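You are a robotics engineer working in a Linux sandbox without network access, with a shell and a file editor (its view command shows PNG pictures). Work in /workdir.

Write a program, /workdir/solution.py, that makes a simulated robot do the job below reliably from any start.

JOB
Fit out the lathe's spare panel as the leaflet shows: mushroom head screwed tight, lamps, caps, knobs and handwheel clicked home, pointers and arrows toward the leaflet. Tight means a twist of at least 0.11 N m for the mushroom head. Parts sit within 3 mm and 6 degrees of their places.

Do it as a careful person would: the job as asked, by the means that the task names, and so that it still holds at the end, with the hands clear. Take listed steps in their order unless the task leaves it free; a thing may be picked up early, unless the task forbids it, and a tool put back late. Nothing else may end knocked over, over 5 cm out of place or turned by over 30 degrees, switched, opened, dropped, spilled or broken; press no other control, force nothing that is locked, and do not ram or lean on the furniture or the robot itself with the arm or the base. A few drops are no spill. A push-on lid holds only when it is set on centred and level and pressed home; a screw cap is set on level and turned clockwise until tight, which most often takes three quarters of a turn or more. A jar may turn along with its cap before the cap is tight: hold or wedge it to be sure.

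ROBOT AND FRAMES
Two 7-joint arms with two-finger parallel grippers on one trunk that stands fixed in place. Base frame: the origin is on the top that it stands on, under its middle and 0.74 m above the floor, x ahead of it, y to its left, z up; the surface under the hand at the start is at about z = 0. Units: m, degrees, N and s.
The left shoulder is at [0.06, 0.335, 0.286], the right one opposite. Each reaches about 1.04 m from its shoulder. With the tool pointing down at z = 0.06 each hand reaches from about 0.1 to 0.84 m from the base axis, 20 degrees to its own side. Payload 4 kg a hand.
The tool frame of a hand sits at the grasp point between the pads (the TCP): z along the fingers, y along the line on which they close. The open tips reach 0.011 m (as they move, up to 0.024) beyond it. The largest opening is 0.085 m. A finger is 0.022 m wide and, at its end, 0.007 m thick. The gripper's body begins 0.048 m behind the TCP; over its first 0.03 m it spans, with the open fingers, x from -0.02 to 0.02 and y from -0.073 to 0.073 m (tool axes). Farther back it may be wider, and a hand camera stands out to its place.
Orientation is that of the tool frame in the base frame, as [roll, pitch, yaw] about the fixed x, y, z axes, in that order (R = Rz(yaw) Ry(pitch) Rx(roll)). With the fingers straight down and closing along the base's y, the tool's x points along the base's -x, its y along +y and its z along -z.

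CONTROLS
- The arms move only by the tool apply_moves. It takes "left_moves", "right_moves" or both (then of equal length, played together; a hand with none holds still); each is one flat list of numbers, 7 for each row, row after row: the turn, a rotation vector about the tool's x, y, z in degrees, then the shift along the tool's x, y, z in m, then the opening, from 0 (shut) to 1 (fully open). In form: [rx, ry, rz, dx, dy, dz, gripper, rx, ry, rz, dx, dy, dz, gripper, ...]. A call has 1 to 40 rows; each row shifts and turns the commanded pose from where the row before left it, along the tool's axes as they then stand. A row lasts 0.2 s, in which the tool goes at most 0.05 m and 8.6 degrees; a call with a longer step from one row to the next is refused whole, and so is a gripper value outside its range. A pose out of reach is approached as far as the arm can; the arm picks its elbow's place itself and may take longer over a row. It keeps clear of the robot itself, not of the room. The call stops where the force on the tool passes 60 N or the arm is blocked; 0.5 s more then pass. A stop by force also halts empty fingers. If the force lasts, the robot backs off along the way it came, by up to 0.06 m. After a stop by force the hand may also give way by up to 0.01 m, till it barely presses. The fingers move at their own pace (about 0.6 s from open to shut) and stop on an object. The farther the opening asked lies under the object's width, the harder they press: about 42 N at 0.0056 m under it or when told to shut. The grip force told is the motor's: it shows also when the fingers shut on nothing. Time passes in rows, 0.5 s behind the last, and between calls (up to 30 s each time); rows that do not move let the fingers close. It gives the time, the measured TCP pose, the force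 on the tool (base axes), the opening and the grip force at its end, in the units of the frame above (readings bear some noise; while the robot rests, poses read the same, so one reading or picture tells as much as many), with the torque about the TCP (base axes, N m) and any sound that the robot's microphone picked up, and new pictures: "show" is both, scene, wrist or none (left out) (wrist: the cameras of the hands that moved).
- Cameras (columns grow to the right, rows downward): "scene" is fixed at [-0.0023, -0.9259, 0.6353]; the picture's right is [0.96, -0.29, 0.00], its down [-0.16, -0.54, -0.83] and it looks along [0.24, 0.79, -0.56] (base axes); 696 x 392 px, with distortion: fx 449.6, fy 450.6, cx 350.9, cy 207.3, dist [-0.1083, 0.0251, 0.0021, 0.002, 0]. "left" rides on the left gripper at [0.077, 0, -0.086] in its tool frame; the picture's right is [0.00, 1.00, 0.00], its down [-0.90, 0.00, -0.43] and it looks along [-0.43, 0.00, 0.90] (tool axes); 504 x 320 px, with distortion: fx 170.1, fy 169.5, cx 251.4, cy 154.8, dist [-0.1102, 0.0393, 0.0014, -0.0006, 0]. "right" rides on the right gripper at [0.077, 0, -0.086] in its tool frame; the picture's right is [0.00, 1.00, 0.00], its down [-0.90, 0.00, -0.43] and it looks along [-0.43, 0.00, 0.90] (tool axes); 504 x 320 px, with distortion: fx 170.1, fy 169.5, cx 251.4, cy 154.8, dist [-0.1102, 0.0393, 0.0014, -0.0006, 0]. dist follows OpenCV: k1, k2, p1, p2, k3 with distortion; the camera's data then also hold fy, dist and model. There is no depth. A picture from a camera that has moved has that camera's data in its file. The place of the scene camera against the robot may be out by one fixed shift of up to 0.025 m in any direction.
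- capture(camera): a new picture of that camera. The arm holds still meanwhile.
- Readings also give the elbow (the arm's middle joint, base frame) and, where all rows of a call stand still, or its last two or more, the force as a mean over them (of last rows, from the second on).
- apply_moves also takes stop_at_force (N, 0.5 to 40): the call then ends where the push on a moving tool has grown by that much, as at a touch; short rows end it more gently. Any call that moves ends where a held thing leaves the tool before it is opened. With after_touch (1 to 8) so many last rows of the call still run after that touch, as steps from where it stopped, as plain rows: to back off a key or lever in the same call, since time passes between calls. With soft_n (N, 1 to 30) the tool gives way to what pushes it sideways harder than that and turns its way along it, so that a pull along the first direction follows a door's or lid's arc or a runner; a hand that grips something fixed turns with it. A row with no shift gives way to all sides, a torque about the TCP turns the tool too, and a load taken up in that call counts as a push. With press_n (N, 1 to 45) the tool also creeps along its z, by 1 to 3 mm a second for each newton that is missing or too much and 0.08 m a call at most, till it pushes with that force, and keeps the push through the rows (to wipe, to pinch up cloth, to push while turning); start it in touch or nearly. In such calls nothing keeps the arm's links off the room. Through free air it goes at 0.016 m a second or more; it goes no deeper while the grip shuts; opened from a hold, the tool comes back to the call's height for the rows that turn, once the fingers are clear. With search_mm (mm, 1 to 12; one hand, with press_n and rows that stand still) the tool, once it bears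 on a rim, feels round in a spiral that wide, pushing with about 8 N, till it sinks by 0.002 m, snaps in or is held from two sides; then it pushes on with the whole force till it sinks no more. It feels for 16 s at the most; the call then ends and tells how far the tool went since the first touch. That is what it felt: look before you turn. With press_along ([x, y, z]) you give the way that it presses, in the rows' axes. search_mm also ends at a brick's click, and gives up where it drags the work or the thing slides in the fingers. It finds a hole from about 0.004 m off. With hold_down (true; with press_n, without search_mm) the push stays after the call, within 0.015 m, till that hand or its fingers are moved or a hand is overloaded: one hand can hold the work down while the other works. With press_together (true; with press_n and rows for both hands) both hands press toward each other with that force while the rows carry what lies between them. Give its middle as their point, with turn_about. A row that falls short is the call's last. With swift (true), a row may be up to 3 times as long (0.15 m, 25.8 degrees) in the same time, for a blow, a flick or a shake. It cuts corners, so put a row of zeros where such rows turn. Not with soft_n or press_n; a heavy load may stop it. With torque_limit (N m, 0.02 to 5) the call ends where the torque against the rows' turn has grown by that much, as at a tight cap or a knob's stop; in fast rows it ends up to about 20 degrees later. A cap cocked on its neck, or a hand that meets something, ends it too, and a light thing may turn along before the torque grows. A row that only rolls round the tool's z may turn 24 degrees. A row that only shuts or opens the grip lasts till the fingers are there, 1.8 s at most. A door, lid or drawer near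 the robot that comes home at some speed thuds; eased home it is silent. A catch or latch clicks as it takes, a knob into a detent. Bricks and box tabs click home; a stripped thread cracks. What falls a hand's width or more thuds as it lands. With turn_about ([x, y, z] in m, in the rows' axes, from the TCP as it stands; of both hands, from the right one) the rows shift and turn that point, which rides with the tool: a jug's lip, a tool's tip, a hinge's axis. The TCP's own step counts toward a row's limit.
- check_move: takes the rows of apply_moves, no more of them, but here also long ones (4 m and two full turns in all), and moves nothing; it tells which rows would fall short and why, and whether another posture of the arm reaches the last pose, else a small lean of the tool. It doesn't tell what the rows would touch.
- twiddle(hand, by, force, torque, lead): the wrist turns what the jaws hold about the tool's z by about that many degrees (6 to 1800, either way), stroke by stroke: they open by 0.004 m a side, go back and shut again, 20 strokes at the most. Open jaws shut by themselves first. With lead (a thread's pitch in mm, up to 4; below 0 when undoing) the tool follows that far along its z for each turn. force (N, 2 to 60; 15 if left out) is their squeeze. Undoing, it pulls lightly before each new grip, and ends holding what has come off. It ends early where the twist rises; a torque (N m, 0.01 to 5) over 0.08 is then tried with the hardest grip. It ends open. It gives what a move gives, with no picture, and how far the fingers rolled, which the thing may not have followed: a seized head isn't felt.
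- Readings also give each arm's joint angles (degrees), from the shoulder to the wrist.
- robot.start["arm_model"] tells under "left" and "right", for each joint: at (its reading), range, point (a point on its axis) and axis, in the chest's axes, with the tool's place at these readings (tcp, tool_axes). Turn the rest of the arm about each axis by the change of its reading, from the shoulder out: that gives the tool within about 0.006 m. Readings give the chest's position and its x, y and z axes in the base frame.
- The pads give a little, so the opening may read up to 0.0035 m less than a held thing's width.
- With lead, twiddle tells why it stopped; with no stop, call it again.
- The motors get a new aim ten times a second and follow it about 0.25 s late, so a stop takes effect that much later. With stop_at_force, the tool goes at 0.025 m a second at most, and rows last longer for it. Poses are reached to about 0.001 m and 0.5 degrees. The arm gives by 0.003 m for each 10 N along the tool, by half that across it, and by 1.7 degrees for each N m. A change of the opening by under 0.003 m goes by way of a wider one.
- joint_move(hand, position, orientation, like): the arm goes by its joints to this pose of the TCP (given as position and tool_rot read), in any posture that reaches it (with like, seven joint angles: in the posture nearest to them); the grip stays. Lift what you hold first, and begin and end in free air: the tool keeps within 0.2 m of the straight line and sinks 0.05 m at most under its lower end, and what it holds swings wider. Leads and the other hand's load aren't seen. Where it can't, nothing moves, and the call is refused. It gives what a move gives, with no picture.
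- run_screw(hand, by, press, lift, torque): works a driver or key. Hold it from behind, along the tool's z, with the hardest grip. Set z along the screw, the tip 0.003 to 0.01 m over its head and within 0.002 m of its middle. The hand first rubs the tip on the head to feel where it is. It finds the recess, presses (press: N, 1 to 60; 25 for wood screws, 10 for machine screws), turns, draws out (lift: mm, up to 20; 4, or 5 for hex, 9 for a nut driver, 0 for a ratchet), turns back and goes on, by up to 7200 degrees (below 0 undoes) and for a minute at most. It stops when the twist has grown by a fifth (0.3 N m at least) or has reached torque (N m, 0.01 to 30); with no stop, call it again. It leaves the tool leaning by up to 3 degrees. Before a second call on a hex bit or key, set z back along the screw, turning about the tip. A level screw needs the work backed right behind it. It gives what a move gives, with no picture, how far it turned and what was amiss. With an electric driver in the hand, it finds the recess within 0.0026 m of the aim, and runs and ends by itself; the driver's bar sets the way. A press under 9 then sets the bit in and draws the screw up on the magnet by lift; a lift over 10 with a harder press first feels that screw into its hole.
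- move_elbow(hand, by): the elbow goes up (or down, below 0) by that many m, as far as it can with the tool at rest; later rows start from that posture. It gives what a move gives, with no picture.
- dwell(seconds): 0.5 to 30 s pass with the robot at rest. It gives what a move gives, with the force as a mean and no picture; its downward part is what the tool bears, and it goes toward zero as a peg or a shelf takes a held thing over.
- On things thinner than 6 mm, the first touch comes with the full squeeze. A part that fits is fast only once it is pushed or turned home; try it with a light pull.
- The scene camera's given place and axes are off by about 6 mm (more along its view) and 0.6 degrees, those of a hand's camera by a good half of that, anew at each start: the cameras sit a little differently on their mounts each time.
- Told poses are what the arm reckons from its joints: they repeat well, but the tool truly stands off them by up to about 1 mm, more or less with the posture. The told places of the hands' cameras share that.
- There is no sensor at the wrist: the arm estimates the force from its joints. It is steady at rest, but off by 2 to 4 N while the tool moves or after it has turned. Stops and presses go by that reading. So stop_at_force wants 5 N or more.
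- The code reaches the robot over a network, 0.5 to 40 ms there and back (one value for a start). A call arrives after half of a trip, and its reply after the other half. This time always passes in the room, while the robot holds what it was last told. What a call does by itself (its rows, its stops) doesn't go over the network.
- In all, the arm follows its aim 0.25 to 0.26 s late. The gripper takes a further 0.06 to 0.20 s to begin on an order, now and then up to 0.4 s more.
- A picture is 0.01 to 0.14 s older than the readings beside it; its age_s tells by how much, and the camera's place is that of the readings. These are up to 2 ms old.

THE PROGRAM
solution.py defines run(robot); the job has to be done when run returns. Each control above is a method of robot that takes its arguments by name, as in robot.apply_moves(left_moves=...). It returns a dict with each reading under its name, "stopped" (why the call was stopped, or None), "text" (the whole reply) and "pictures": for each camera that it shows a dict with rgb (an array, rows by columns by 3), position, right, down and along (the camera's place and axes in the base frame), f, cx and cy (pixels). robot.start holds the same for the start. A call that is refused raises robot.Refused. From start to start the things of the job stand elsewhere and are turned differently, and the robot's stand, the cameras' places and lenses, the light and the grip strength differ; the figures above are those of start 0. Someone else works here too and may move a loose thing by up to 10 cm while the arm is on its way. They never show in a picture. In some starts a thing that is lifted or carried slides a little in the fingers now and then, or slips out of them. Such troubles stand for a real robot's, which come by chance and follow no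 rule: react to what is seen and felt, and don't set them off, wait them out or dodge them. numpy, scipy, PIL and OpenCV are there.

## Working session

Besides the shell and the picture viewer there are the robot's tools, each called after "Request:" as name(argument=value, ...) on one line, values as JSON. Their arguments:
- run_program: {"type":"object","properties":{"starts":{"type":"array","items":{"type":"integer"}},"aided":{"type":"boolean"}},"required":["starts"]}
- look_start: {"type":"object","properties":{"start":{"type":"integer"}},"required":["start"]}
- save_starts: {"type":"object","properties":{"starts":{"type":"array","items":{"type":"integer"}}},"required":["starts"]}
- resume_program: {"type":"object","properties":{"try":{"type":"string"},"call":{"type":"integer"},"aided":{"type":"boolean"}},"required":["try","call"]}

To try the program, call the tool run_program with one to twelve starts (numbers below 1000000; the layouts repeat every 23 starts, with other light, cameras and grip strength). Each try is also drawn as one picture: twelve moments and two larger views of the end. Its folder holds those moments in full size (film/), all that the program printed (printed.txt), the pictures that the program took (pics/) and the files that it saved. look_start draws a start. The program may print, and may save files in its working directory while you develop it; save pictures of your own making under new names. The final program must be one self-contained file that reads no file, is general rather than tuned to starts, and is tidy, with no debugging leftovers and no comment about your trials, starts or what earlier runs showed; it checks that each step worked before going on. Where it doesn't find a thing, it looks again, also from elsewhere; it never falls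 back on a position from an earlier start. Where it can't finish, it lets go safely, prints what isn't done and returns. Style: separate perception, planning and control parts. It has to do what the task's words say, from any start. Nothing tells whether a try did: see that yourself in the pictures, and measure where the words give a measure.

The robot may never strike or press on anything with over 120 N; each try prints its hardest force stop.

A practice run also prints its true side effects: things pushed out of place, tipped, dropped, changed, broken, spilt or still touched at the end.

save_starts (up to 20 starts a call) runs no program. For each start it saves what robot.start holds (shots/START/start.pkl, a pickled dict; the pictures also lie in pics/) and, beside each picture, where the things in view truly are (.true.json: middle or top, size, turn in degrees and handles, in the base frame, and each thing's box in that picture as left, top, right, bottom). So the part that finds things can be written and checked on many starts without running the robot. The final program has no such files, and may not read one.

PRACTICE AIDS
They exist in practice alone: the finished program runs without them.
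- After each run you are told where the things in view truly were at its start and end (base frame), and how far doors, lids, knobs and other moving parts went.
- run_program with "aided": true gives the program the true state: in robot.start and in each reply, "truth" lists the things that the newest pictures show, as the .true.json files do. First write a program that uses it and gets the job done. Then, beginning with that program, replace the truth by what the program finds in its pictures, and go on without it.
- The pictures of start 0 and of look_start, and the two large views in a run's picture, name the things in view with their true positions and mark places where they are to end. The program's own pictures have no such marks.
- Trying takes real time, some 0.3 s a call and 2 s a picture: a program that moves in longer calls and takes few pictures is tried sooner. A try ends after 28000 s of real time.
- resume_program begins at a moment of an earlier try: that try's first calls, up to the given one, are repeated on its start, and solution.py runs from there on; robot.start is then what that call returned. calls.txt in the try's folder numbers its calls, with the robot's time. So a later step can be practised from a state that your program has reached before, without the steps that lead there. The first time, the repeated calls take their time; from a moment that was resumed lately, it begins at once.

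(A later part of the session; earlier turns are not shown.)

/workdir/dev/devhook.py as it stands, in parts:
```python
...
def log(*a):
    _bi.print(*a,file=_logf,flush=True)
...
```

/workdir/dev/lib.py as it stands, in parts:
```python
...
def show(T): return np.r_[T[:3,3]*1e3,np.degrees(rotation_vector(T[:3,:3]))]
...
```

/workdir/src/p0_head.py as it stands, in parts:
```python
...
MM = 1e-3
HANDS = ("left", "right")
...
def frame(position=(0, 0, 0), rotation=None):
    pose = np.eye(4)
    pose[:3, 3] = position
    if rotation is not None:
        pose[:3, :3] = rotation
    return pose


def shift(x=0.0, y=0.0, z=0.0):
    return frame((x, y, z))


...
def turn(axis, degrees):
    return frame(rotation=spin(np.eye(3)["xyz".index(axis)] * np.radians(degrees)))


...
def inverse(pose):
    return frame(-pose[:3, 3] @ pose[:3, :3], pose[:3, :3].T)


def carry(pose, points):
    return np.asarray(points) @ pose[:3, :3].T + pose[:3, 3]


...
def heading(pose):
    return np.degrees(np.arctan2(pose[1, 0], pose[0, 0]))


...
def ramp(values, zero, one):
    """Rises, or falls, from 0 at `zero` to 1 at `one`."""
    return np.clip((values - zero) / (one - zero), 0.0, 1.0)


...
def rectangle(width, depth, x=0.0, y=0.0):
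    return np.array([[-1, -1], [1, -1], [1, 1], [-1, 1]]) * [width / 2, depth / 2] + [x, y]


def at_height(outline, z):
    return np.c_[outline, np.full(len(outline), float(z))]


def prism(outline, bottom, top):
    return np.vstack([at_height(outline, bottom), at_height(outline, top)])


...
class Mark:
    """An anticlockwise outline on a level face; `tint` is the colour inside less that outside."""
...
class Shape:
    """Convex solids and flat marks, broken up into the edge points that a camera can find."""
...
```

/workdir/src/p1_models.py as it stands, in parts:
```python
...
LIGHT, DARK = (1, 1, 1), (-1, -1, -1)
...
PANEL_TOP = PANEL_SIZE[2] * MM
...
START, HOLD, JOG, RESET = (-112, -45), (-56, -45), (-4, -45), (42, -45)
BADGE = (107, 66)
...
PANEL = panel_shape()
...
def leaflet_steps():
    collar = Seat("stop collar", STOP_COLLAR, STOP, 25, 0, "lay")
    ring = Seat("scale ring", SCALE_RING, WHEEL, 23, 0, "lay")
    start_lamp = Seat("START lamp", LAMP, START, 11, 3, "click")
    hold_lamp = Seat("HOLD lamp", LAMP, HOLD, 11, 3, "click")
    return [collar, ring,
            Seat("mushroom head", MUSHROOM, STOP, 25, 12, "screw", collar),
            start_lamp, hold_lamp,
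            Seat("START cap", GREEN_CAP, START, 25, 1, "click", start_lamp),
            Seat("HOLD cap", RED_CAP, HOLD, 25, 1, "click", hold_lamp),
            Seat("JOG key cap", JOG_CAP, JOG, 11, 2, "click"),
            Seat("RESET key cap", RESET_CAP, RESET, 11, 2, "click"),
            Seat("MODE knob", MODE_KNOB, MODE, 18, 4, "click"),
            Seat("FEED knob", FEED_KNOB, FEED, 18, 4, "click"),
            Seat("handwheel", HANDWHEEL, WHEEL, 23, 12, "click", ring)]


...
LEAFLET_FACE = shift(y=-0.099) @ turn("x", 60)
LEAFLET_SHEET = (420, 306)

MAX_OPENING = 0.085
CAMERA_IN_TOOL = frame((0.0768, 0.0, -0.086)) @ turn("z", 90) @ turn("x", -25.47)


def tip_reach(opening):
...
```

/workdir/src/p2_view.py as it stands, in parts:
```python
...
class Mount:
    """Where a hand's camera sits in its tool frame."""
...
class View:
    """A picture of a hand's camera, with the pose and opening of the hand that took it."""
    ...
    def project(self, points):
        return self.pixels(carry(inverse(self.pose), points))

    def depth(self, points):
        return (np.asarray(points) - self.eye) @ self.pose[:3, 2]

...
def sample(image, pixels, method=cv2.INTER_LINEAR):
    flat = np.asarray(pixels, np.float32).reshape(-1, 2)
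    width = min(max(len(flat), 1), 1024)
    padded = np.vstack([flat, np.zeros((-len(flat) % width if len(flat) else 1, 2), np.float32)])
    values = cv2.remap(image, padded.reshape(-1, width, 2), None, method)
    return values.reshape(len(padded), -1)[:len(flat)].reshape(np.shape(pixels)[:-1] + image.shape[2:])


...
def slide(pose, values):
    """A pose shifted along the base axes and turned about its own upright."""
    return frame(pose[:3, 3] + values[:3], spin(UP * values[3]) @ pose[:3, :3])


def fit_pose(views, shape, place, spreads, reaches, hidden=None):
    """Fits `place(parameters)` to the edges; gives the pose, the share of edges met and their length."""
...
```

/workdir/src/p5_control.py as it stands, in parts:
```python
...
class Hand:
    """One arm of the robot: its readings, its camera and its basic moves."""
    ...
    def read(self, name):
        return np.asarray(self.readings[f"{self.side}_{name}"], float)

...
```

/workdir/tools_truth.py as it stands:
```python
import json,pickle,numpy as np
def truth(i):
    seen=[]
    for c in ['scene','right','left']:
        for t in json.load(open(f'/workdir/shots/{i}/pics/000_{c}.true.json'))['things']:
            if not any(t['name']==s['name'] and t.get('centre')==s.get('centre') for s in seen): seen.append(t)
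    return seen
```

View /workdir/v/a.png

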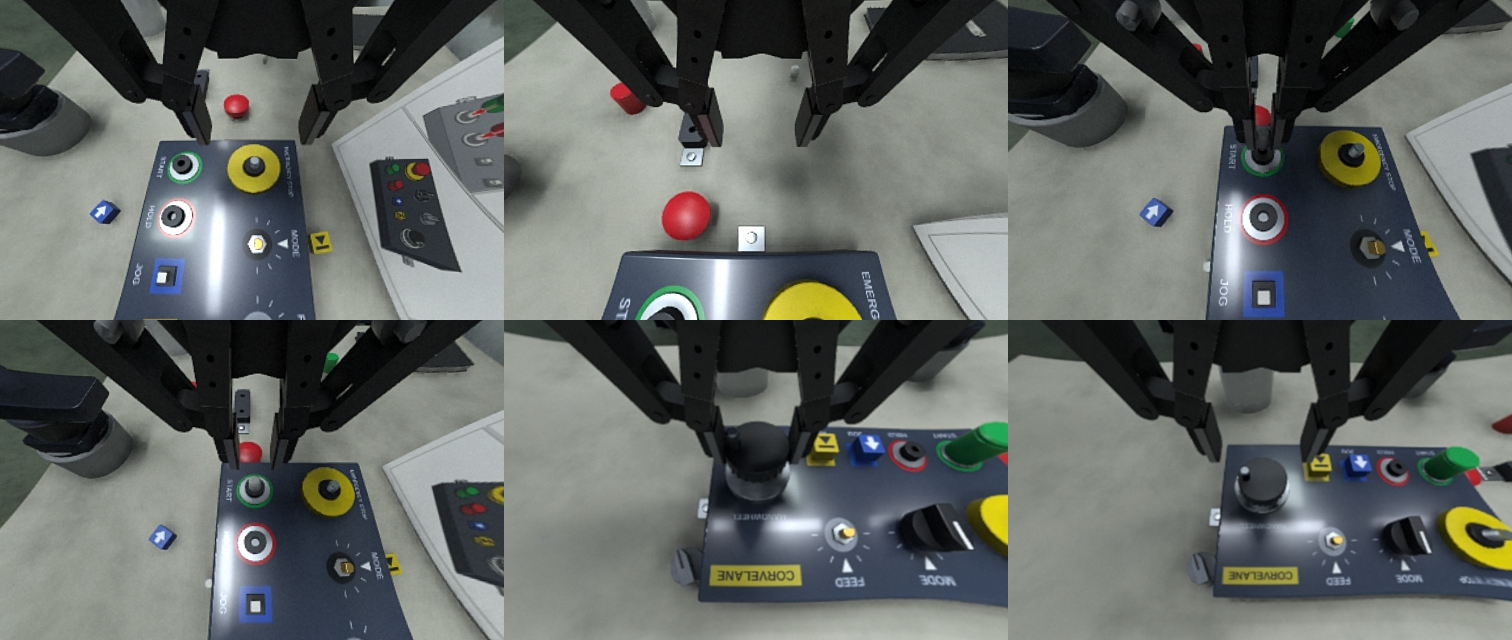

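```bash
cd /workdir; python3 - <<'E'
s=open('src/p1_models.py').read()
s=s.replace('START, 25, 1, "click"','START, 25, 2, "click"').replace('HOLD, 25, 1, "click"','HOLD, 25, 2, "click"').replace('JOG, 11, 2,','JOG, 11, 3,').replace('RESET, 11, 2,','RESET, 11, 3,')
s=s.replace('''LEAFLET_SHEET = (420, 306)
''','''LEAFLET_SHEET = (420, 306)
LEAFLET_PICTURES = [rectangle(123, 67, 100, 50), np.array([[-159, 50], [-60, 16], [-46, 66], [-142, 92]]),
                    np.array([[-195, 228], [-118, 203], [-106, 238], [-180, 258]])]
LEAFLET = Shape([prism(rectangle(420, 300, 0, 156), -3, -0.5)], [Mark(p, 0, DARK) for p in LEAFLET_PICTURES],
                spacing=4.0, outlined=0)
''')
open('src/p1_models.py','w').write(s)
E
cat > src/p3_find.py <<'E'

def grid(xs, ys, z=0.0):
    return np.stack(np.broadcast_arrays(xs[:, None], ys[None, :], z), -1)


def hues(rgb):
    """How far red, green, blue and yellow stand out in each pixel, whatever the brightness."""
    red, green, blue = np.moveaxis(np.log(rgb + 0.08), -1, 0)
    return {"red": red - np.maximum(green, blue), "green": green - np.maximum(red, blue),
            "blue": blue - np.maximum(red, green), "yellow": np.minimum(red, green) - blue}


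def panel_guesses(view):
    """Poses at which the panel's coloured prints lie on matching colours."""
    step = 3 * MM
    points = grid(np.arange(-0.2, 1.1, step), np.arange(-0.9, 0.9, step), PANEL_TOP)
    pixels = view.project(points)
    clear = (sample(view.open_sky, pixels) > 0) & (view.depth(points) > 0.05)
    white = np.percentile(view.rgb[view.open_sky > 0], 70, axis=0)
    colours = {name: cv2.GaussianBlur(np.float32(ramp(hue, 0.12, 0.45) * clear), (0, 0), 4)
               for name, hue in hues(sample(view.rgb, pixels) / white).items()}
    colours["blue"] = np.maximum(colours["blue"] - cv2.GaussianBlur(colours["blue"], (0, 0), 8), 0)
    prints = [("green", START), ("red", HOLD), ("blue", JOG), ("yellow", RESET), ("yellow", BADGE)]
    guesses = []
    for row, column in peaks_of(colours["red"], 9, 0.02)[:20]:
        poses = [frame(points[row, column]) @ turn("z", angle) @ shift(-HOLD[0] * MM, -HOLD[1] * MM)
                 for angle in range(0, 360, 2)]
        score = 0
        for name, place in prints:
            spots = np.array([carry(pose, np.r_[place, 0] * MM) for pose in poses])
            cells = (spots - points[0, 0])[:, 1::-1] / step
            score = score + np.log(np.minimum(sample(colours[name], cells), 0.4) + 0.01)
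        guesses.append((score.max(), poses[np.argmax(score)]))
    return [pose for _, pose in sorted(guesses, key=lambda guess: -guess[0])[:2]]


def peaks_of(scores, size, floor):
    """The cells of the local maxima above `floor`, the highest first."""
    cells = np.argwhere((scores == maximum_filter(scores, size)) & (scores > floor))
    return cells[np.argsort(-scores[tuple(cells.T)])]


def find_panel(views):
    best, most = None, 60.0
    for view in views:
        for guess in panel_guesses(view):
            pose, share, length = fit_pose([view], PANEL, lambda values: slide(guess, values),
                                           [0.01, 0.01, 1e-6, 0.1], (5, 3, 2, 1.5))
            if share > 0.45 and share * length > most:
                best, most = pose, share * length
    return best


def find_leaflet(views, panel):
    """The leaflet's pose, from its dark pictures on the white sheet somewhere behind the panel."""
    def ring_of(outline, scale):
        corners = outline.mean(0) + scale * (outline - outline.mean(0))
        return np.vstack([corners, (corners + np.roll(corners, 1, axis=0)) / 2])

    dark, light = (carry(LEAFLET_FACE, at_height(np.vstack([ring_of(p, scale) for p in LEAFLET_PICTURES]), 0) * MM)
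                   for scale in (0.8, 1.25))
    places = carry(panel, grid(np.arange(-0.25, 0.25, 0.008), np.arange(0.14, 0.45, 0.008), -PANEL_TOP)).reshape(-1, 3)
    guesses = []
    for angle in range(-40, 41, 4):
        rotation = turn("z", heading(panel) + angle)[:3, :3]
        total, count = 0.0, 12.0
        for view in views:
            brightness = np.log(view.rgb.mean(2) + 10)
            inner, outer = (view.project(places[:, None] + points @ rotation.T) for points in (dark, light))
            seen = sample(view.open_sky, inner) * sample(view.open_sky, outer)
            contrast = np.clip(sample(brightness, outer) - sample(brightness, inner), -0.5, 0.5)
            total, count = total + (seen * contrast).sum(1), count + seen.sum(1)
        guesses.append(((total / count).max(), frame(places[np.argmax(total / count)], rotation)))
    best, most = None, 80.0
    for _, guess in sorted(guesses, key=lambda guess: -guess[0])[:4]:
        face, share, length = fit_pose(views, LEAFLET, lambda values: slide(guess, values) @ LEAFLET_FACE,
                                       [0.02, 0.02, 1e-6, 0.1], (5, 4, 3, 2))
        if share > 0.3 and share * length > most:
            best, most = face @ inverse(LEAFLET_FACE), share * length
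    return best

E
cat > dev/t5.py <<'E'
from dev.lib import *
from tools_truth import truth
rel=[]
for i in list(range(25))+[46]:
    s=pickle.load(open(f'shots/{i}/start.pkl','rb'))
    V=[View(s['pictures'][h],Hand(None,h,s).tool,.085,Mount()) for h in HANDS]
    t=time.time(); p=find_panel(V); T=truth(i); L=[t for t in T if t['name']=='leaflet'][0]; Lt=frame([*L['centre'][:2],0])@turn('z',L['yaw'])
    if p is None: print(i,None); continue
    l=find_leaflet(V,p); N=[t for t in T if t['name']=='notebook']
    print(i,show(p)[[0,1,5]].round(),'leaf rel',show(inverse(p)@Lt)[[0,1,5]].round(),'err',None if l is None else show(inverse(l)@Lt)[[0,1,5]].round(),'nb',[(carry(inverse(p),n['centre'])[:2]*1e3).round() for n in N],round(time.time()-t,1))
    rel+=[carry(inverse(p),t['centre']) for t in T if t['size'][0]<.1]
print(np.min(rel,0),np.max(rel,0))
E
python3 -m dev.t5
```

```text
0 None
1 [301.  -4. -92.] leaf rel [-24. 243.   6.] err [-3. -3.  1.] nb [array([-512.,  306.])] 1.1
2 None
3 None
4 None
5 None
6 None
7 [ 299. -193.  -90.] leaf rel [-11. 248.   0.] err [ 7. -2. -1.] nb [array([-494.,  319.])] 1.2
8 None
9 None
10 None
11 None
12 None
13 None
14 None
15 [296.  -4. -90.] leaf rel [ 41. 282.   6.] err [-4.  1.  0.] nb [] 1.3
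16 [547.   3. 180.] leaf rel [-19. 288. -13.] err [-2. -4.  0.] nb [] 1.2
17 [295.   3. -90.] leaf rel [-74. 275.   8.] err [-2. -0. -0.] nb [array([-497.,  325.])] 1.3
18 None
19 None
20 [ 294. -101.  -90.] leaf rel [-16. 244.  11.] err [-1.  2.  0.] nb [array([-503.,  323.])] 1.2
21 None
22 [246. -46. -90.] leaf rel [ 47. 239.   6.] err [-2.  3. -0.] nb [array([-497.,  322.])] 1.1
23 None
24 None
46 None
[-0.44 -0.26 -0.04] [ 0.44  0.22 -0.03]
```

```bash
cd /workdir && ls -la . src dev runs && cat src/p0_head.py
```

```text
.:
total 76
drwxr-xr-x  9 agent agent  4096 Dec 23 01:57 .
drwxr-xr-x 22 root  root   4096 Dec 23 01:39 ..
drwxr-xr-x  2 agent agent  4096 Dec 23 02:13 dev
drwxr-xr-x  2 agent agent  4096 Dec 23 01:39 pics
drwxr-xr-x  8 agent agent  4096 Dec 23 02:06 runs
drwxr-xr-x 28 agent agent  4096 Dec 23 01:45 shots
-rw-r--r--  1 agent agent 34050 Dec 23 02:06 solution.py
drwxr-xr-x  2 agent agent  4096 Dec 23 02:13 src
drwxr-xr-x  3 agent agent  4096 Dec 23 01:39 start0
-rw-r--r--  1 agent agent   314 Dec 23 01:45 tools_truth.py
drwxr-xr-x  2 agent agent  4096 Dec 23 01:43 v

dev:
total 5868
drwxr-xr-x 2 agent agent    4096 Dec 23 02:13 .
drwxr-xr-x 9 agent agent    4096 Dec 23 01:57 ..
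-rw-r--r-- 1 agent agent    1871 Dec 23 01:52 ba.py
-rw-r--r-- 1 agent agent    2994 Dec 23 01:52 ba2.py
-rw-r--r-- 1 agent agent    2170 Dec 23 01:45 base.py
-rw-r--r-- 1 agent agent     440 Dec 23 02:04 cal0.pkl
-rw-r--r-- 1 agent agent     278 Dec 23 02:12 cal0l.pkl
-rw-r--r-- 1 agent agent    2439 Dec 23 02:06 devhook.py
-rw-r--r-- 1 agent agent    1260 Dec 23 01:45 e1.py
-rw-r--r-- 1 agent agent    1568 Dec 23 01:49 e2.py
-rw-r--r-- 1 agent agent    2542 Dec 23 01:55 e3.py
-rw-r--r-- 1 agent agent    1997 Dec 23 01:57 e4.py
-rw-r--r-- 1 agent agent    2698 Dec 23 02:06 e5.py
-rw-r--r-- 1 agent agent    1858 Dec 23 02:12 lib.py
-rw-r--r-- 1 agent agent    2095 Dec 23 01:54 meas.py
-rw-r--r-- 1 agent agent 5914928 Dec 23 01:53 ortho.npy
-rw-r--r-- 1 agent agent    1419 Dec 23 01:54 posts.py
-rw-r--r-- 1 agent agent    1640 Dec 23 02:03 t1.py
-rw-r--r-- 1 agent agent    4075 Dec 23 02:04 t2.py
-rw-r--r-- 1 agent agent    1814 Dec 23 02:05 t3.py
-rw-r--r-- 1 agent agent     416 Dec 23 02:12 t4.py
-rw-r--r-- 1 agent agent     821 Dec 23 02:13 t5.py
-rw-r--r-- 1 agent agent     986 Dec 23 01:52 vis.py

runs:
total 32
drwxr-xr-x 8 agent agent 4096 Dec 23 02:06 .
drwxr-xr-x 9 agent agent 4096 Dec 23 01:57 ..
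drwxr-xr-x 3 agent agent 4096 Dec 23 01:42 002_start1
drwxr-xr-x 4 agent agent 4096 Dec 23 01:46 004_start0
drwxr-xr-x 4 agent agent 4096 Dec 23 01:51 005_start0
drwxr-xr-x 4 agent agent 4096 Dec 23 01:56 006_start0
drwxr-xr-x 4 agent agent 4096 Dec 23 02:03 007_start0
drwxr-xr-x 4 agent agent 4096 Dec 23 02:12 008_start0

src:
total 52
drwxr-xr-x 2 agent agent 4096 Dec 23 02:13 .
drwxr-xr-x 9 agent agent 4096 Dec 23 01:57 ..
-rw-r--r-- 1 agent agent 7431 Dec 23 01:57 p0_head.py
-rw-r--r-- 1 agent agent 8769 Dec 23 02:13 p1_models.py
-rw-r--r-- 1 agent agent 9854 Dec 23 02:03 p2_view.py
-rw-r--r-- 1 agent agent 4260 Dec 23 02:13 p3_find.py
-rw-r--r-- 1 agent agent 3201 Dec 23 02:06 p5_control.py
"""Fits out the lathe's spare control panel in the order of the leaflet.

The file has five parts: geometry and models, perception, planning, control and the job itself.
Poses are 4 x 4 matrices in metres; the drawings of the things are given in millimetres.
"""
import itertools
from dataclasses import dataclass, field
from functools import cached_property, lru_cache

import cv2
import numpy as np
from scipy.ndimage import maximum_filter
from scipy.spatial import ConvexHull
from scipy.spatial.transform import Rotation

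MM = 1e-3
HANDS = ("left", "right")
UP = np.array([0.0, 0.0, 1.0])


# ======================================================================================
# Geometry
# ======================================================================================

def frame(position=(0, 0, 0), rotation=None):
    pose = np.eye(4)
    pose[:3, 3] = position
    if rotation is not None:
        pose[:3, :3] = rotation
    return pose


def shift(x=0.0, y=0.0, z=0.0):
    return frame((x, y, z))


def spin(vector):
    """The rotation matrix of a rotation vector in radians."""
    return cv2.Rodrigues(np.asarray(vector, float))[0]


def turn(axis, degrees):
    return frame(rotation=spin(np.eye(3)["xyz".index(axis)] * np.radians(degrees)))


def rotation_vector(rotation):
    return Rotation.from_matrix(rotation).as_rotvec()


def angle_between(a, b):
    """The angle in degrees between the orientations of two poses."""
    cosine = (np.sum(a[:3, :3] * b[:3, :3]) - 1) / 2
    return np.degrees(np.arccos(np.clip(cosine, -1, 1)))


def distance(a, b):
    return np.linalg.norm(a[:3, 3] - b[:3, 3])


def inverse(pose):
    return frame(-pose[:3, 3] @ pose[:3, :3], pose[:3, :3].T)


def carry(pose, points):
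    return np.asarray(points) @ pose[:3, :3].T + pose[:3, 3]


def raised(pose, height):
    return shift(z=height) @ pose


def heading(pose):
    return np.degrees(np.arctan2(pose[1, 0], pose[0, 0]))


def lean(pose):
    """How far a pose's z axis is from straight up, in degrees."""
    return np.degrees(np.arccos(np.clip(pose[2, 2], -1, 1)))


def wrap(degrees):
    return (degrees + 180.0) % 360.0 - 180.0


def unit(vectors):
    vectors = np.asarray(vectors, float)
    return vectors / np.maximum(np.linalg.norm(vectors, axis=-1, keepdims=True), 1e-12)


def ramp(values, zero, one):
    """Rises, or falls, from 0 at `zero` to 1 at `one`."""
    return np.clip((values - zero) / (one - zero), 0.0, 1.0)


def circle(radius, x=0.0, y=0.0, sides=32):
    angles = np.arange(sides) * 2 * np.pi / sides
    return np.c_[x + radius * np.cos(angles), y + radius * np.sin(angles)]


def rectangle(width, depth, x=0.0, y=0.0):
    return np.array([[-1, -1], [1, -1], [1, 1], [-1, 1]]) * [width / 2, depth / 2] + [x, y]


def at_height(outline, z):
    return np.c_[outline, np.full(len(outline), float(z))]


def prism(outline, bottom, top):
    return np.vstack([at_height(outline, bottom), at_height(outline, top)])


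def turned(*profile, x=0.0, y=0.0):
    """The corner points of a convex turned body with a profile of (radius, height) pairs."""
    return np.vstack([at_height(circle(radius, x, y), z) for radius, z in profile])


def along(start, end, spacing):
    """Evenly spread points on a segment, and the length that each stands for."""
    length = np.linalg.norm(end - start)
    count = max(1, int(np.ceil(length / spacing)))
    return start + np.outer((np.arange(count) + 0.5) / count, end - start), length / count


@dataclass
class Mark:
    """An anticlockwise outline on a level face; `tint` is the colour inside less that outside."""
    outline: np.ndarray
    z: float
    tint: tuple = (0, 0, 0)
    facing: int = 1
    weight: float = 1.0


class Shape:
    """Convex solids and flat marks, broken up into the edge points that a camera can find."""

    def __init__(self, solids, marks=(), tint=(0, 0, 0), spacing=2.0, outlined=None):
        self.solids = [np.asarray(solid, float) * MM for solid in solids]
        self.corners = np.vstack(self.solids)
        self.tint = unit(tint)
        hulls = [ConvexHull(solid) for solid in self.solids]
        self.planes = [np.unique(hull.equations.round(6), axis=0) for hull in hulls]
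        rows = []
        for owner, hull in enumerate(hulls[:outlined]):
            for start, end, face, other in self._creases(hull):
                points, length = along(start, end, spacing * MM)
                rows += [(p, unit(end - start), face, other, length, owner, np.zeros(3)) for p in points]
        for mark in marks:
            outline = at_height(mark.outline, mark.z) * MM
            for start, end in zip(outline, np.roll(outline, -1, axis=0)):
                points, length = along(start, end, spacing * MM)
                tangent = unit(end - start)
                rows += [(p, tangent, UP * mark.facing, np.cross(tangent, UP), length * mark.weight, -1,
                          unit(mark.tint)) for p in points]
        (self.points, self.tangents, self.face, self.other,
         self.lengths, self.owner, self.tints) = map(np.array, zip(*rows))

    @staticmethod
    def _creases(hull):
        normals = hull.equations[:, :3]
        for index, neighbours in enumerate(hull.neighbors):
            for corner, other in enumerate(neighbours):
                if other > index and normals[index] @ normals[other] < 0.99999:
                    start, end = hull.points[np.delete(hull.simplices[index], corner)]
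                    yield start, end, normals[index], normals[other]

    def hides(self, points, eye, owner=None, margin=-0.1 * MM):
        """Which points the solids, grown by `margin`, hide from the eye; all in the shape's frame."""
        hidden = np.zeros(len(points), bool)
        for index, planes in enumerate(self.planes):
            blocked = ray_hits(planes, points, eye, margin)
            hidden |= blocked if owner is None else blocked & (owner != index)
        return hidden

    def edges(self, eye):
        """The edges in sight of the eye: points, tangents, outward directions, lengths and tints."""
        sight = unit(eye - self.points)
        first, second = np.sum(self.face * sight, 1), np.sum(self.other * sight, 1)
        is_mark = self.owner < 0
        rim = ~is_mark & (first * second < 0)
        crease = ~is_mark & (np.minimum(first, second) > 0.2) & (np.sum(self.face * self.other, 1) < 0.6)
        keep = np.flatnonzero(rim | crease | (is_mark & (first > 0.25)))
        keep = keep[~self.hides(self.points[keep], eye, self.owner[keep])]
        outward = np.where(is_mark[:, None], self.other,
                           np.abs(second)[:, None] * self.face + np.abs(first)[:, None] * self.other)
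        tints = np.where(rim[:, None], self.tint, self.tints)
        lengths = self.lengths * np.where(crease, 0.4, 1.0)
        return self.points[keep], self.tangents[keep], unit(outward[keep]), lengths[keep], tints[keep]


def ray_hits(planes, points, eye, margin):
    """Which of the segments from the points to the eye pass through a convex solid."""
    near = points @ planes[:, :3].T + planes[:, 3] - margin
    far = planes[:, :3] @ eye + planes[:, 3] - margin
    with np.errstate(divide="ignore", invalid="ignore"):
        crossing = near / (near - far)
    enters = np.where(near > 0, np.where(far < 0, crossing, 2.0), 0.0).max(1)
    leaves = np.where((near <= 0) & (far > 0), crossing, 1.0).min(1)
    return enters < leaves
```

```bash
cd /workdir && cat src/p1_models.py
```

```text
# ======================================================================================
# Models of the parts, the panel, the leaflet and the hand
# ======================================================================================

RED, GREEN, BLUE, YELLOW = (1, -0.5, -0.5), (-0.7, 1, -0.3), (-0.6, -0.4, 1), (0.6, 0.4, -1)
LIGHT, DARK = (1, 1, 1), (-1, -1, -1)

PANEL_SIZE = (296, 168, 45)
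PANEL_TOP = PANEL_SIZE[2] * MM
STOP, MODE, FEED, WHEEL = (-108, 34), (-32, 36), (36, 36), (105, -20)
START, HOLD, JOG, RESET = (-112, -45), (-56, -45), (-4, -45), (42, -45)
BADGE = (107, 66)


def post(place, *profile):
    return turned(*profile, x=place[0], y=place[1])


def panel_shape():
    """The bare panel: origin in the middle of its top, x to the right, y toward the leaflet."""
    marks = [Mark(rectangle(69, 15, *BADGE), 0, (1, 0.9, -0.2)),
             Mark(rectangle(28.6, 28.6, *RESET), 0, (1, 0.9, -0.2)),
             Mark(rectangle(28.6, 28.6, *JOG), 0, (-0.2, 0.1, 1)),
             Mark(circle(20.4, *START), 0, (-0.1, 1, 0)),
             Mark(circle(20.4, *HOLD), 0, (1, 0, -0.2)),
             Mark(circle(14, *MODE), 0, DARK),
             Mark(circle(14, *FEED), 0, LIGHT)]
    marks += [Mark(np.array([[0, 18], [4.5, 29], [-4.5, 29]]) + place, 0, LIGHT) for place in (MODE, FEED)]
    posts = [post(STOP, (10, 0), (10, 12)), post(STOP, (5, 0), (5, 24)),
             post(WHEEL, (8, 0), (8, 12)), post(WHEEL, (4, 0), (4, 22))]
    posts += [post(place, (10, 0), (10, 11)) for place in (START, HOLD)]
    posts += [post(place, (9, 0), (9, 4), (4, 18)) for place in (MODE, FEED)]
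    posts += [prism(rectangle(8, 8, *place), 0, 11) for place in (JOG, RESET)]
    return Shape(posts, marks, outlined=0)


PANEL = panel_shape()


@dataclass(frozen=True)
class Hold:
    """A place where the fingers can take a part, in the part's frame and in millimetres."""
    width: float
    bottom: float            # the lowest that the finger tips may come
    top: float               # the top of the band that the pads bear on
    headings: tuple = tuple(range(0, 360, 10))
    squares: bool = False    # whether the pads turn the part square to them
    cost: float = 0.0


@dataclass(frozen=True, eq=False)
class Kind:
    """A sort of part: origin in the middle of its underside, pointer or arrow along y."""
    name: str
    colour: str
    shape: Shape
    holds: tuple
    directed: bool = False
    square: bool = False

    @cached_property
    def radius(self):
        return self.shape.corners[:, 0].max()

    @cached_property
    def height(self):
        return self.shape.corners[:, 2].max()


def button_cap(colour, tint):
    shape = Shape([turned((15, 0), (15, 28), (14, 29.3))], tint=tint)
    return Kind(f"{colour} button cap", colour, shape, (Hold(30, 10, 28),))


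def key_cap(name, colour, tint, marks):
    body = np.vstack([at_height(rectangle(22, 22), 0), at_height(rectangle(21.4, 21.4), 15)])
    hold = Hold(22, 3, 14, (0, 90, 180, 270), squares=True)
    return Kind(name, colour, Shape([body], marks, tint, spacing=1.5), (hold,), directed=True, square=True)


def knob(name, colour, tint, line_tint):
    ridge = np.array([[-6, -15], [6, -15], [6, 8], [1.5, 17], [-1.5, 17], [-6, 8]])
    line = Mark(rectangle(2.8, 17, 0, 6.5), 26, line_tint, weight=2.0)
    shape = Shape([turned((17, 0), (17, 12)), prism(ridge, 5, 26)], [line], tint)
    holds = (Hold(12, 14, 26, (90, 270), squares=True), Hold(34, 2.5, 12, cost=3.0))
    return Kind(name, colour, shape, holds, directed=True)


STOP_COLLAR = Kind("stop collar", "yellow",
                   Shape([turned((28, 0), (28, 9), (27, 10))], [Mark(circle(11.5), 10, BLUE)], YELLOW),
                   (Hold(56, 2, 9),))
SCALE_RING = Kind("scale ring", "grey",
                  Shape([turned((28.8, 0), (28.8, 7.5), (9, 10))], [Mark(circle(9), 10, weight=2.0)]),
                  (Hold(58, 2, 7.5),))
MUSHROOM = Kind("mushroom head", "red",
                Shape([turned((9, 9), (20, 12), (20, 21), (13, 26), (5, 27.8)), turned((9, 0), (9, 15))], tint=RED),
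                (Hold(40, 9, 21),))
LAMP = Kind("pilot lamp", "white",
            Shape([turned((6, 8), (6, 19), (4, 22)), turned((2.8, 0), (2.8, 12))], [Mark(circle(4), 22, LIGHT)]),
            (Hold(12, 10.5, 19),))
GREEN_CAP, RED_CAP = button_cap("green", GREEN), button_cap("red", RED)
JOG_CAP = key_cap("jog key cap", "blue", BLUE, [Mark(
    np.array([[-2.4, -7.5], [2.4, -7.5], [2.4, -0.5], [6.8, -0.5], [0, 8.5], [-6.8, -0.5], [-2.4, -0.5]]),
    15, (1, 0.8, 0.3), weight=2.0)])
RESET_CAP = key_cap("reset key cap", "yellow", YELLOW, [
    Mark(np.array([[-6.5, -7], [6.5, -7], [0, 2.5]]), 15, (-1, -1, 0), weight=2.0),
    Mark(rectangle(15, 3, 0, 5.4), 15, (-1, -1, 0), weight=2.0)])
MODE_KNOB, FEED_KNOB = knob("mode knob", "black", DARK, LIGHT), knob("feed knob", "grey", (0, 0, 0), DARK)
HANDWHEEL = Kind("handwheel", "black",
                 Shape([turned((23.4, 0), (23.4, 16.3)), turned((4, 5), (4, 30), x=16)],
                       [Mark(circle(3.6, 16), 30, LIGHT, weight=2.0)], DARK),
                 (Hold(48, 4, 16),), directed=True)


@dataclass(frozen=True, eq=False)
class Seat:
    """Where a part goes on the panel; heights are those of its underside, in millimetres."""
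    label: str
    kind: Kind
    place: tuple
    entry: float             # where it first meets its post or socket
    home: float
    fixing: str
    covers: "Seat" = None    # the seat that must be filled first, since this part closes it off

    def pose(self, panel, height=None):
        return panel @ frame(np.r_[self.place, self.home if height is None else height] * MM)


def leaflet_steps():
    collar = Seat("stop collar", STOP_COLLAR, STOP, 25, 0, "lay")
    ring = Seat("scale ring", SCALE_RING, WHEEL, 23, 0, "lay")
    start_lamp = Seat("START lamp", LAMP, START, 11, 3, "click")
    hold_lamp = Seat("HOLD lamp", LAMP, HOLD, 11, 3, "click")
    return [collar, ring,
            Seat("mushroom head", MUSHROOM, STOP, 25, 12, "screw", collar),
            start_lamp, hold_lamp,
            Seat("START cap", GREEN_CAP, START, 25, 2, "click", start_lamp),
            Seat("HOLD cap", RED_CAP, HOLD, 25, 2, "click", hold_lamp),
            Seat("JOG key cap", JOG_CAP, JOG, 11, 3, "click"),
            Seat("RESET key cap", RESET_CAP, RESET, 11, 3, "click"),
            Seat("MODE knob", MODE_KNOB, MODE, 18, 4, "click"),
            Seat("FEED knob", FEED_KNOB, FEED, 18, 4, "click"),
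            Seat("handwheel", HANDWHEEL, WHEEL, 23, 12, "click", ring)]


SEATS = leaflet_steps()

LEAFLET_FACE = shift(y=-0.099) @ turn("x", 60)
LEAFLET_SHEET = (420, 306)
LEAFLET_PICTURES = [rectangle(123, 67, 100, 50), np.array([[-159, 50], [-60, 16], [-46, 66], [-142, 92]]),
                    np.array([[-195, 228], [-118, 203], [-106, 238], [-180, 258]])]
LEAFLET = Shape([prism(rectangle(420, 300, 0, 156), -3, -0.5)], [Mark(p, 0, DARK) for p in LEAFLET_PICTURES],
                spacing=4.0, outlined=0)

MAX_OPENING = 0.085
CAMERA_IN_TOOL = frame((0.0768, 0.0, -0.086)) @ turn("z", 90) @ turn("x", -25.47)


def tip_reach(opening):
    """How far the finger tips reach beyond the grasp point; they swing forward as they close."""
    return np.sqrt(0.0572 ** 2 - (0.0372 - (MAX_OPENING - opening) / 2) ** 2) - 0.0327


@lru_cache(maxsize=None)
def hand_solids(opening_mm):
    """The hand in its tool frame: both fingers with their links, the palm, then what lies behind."""
    gap, tip = opening_mm / 2, tip_reach(opening_mm * MM) / MM
    swing = np.radians((85 - opening_mm) * 0.54 - 6)
    knuckle = (31 + 34 * np.cos(swing), -86 + 32 * np.sin(swing))
    sections = [(11, [(gap, tip), (gap + 7, tip), (gap + 9, tip - 38), (gap, tip - 38)]),
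                (14, [(gap, tip - 38), (gap + 10, tip - 37), (gap + 31, tip - 46), (gap + 31, tip - 54), (gap, tip - 54)]),
                (20, [(gap + 1, tip - 48), (gap + 31, tip - 50), (knuckle[0] + 9, knuckle[1] - 3), (36, -96), (7, -82)])]
    fingers = [np.array([(x, side * y, z) for x in (-half, half) for y, z in outline])
               for half, outline in sections for side in (-1, 1)]
    palm = np.vstack([at_height(rectangle(42, 40), -48), turned((38, -80), (43, -105), (39, -140))])
    camera = np.array([(x, y, z) for x, z in ((58, -92), (80, -80), (96, -110), (72, -122)) for y in (-23, 23)])
    return fingers + [palm, camera, prism(rectangle(28, 50, -45), -130, -78),
                      prism(rectangle(50, 96, 60), -198, -124), turned((44, -140), (46, -330))]


@lru_cache(maxsize=None)
def hand_planes(opening_mm):
    """The faces of those solids of the hand that its own camera has in sight."""
    return [np.unique(ConvexHull(solid * MM).equations.round(6), axis=0) for solid in hand_solids(opening_mm)[:7]]
```

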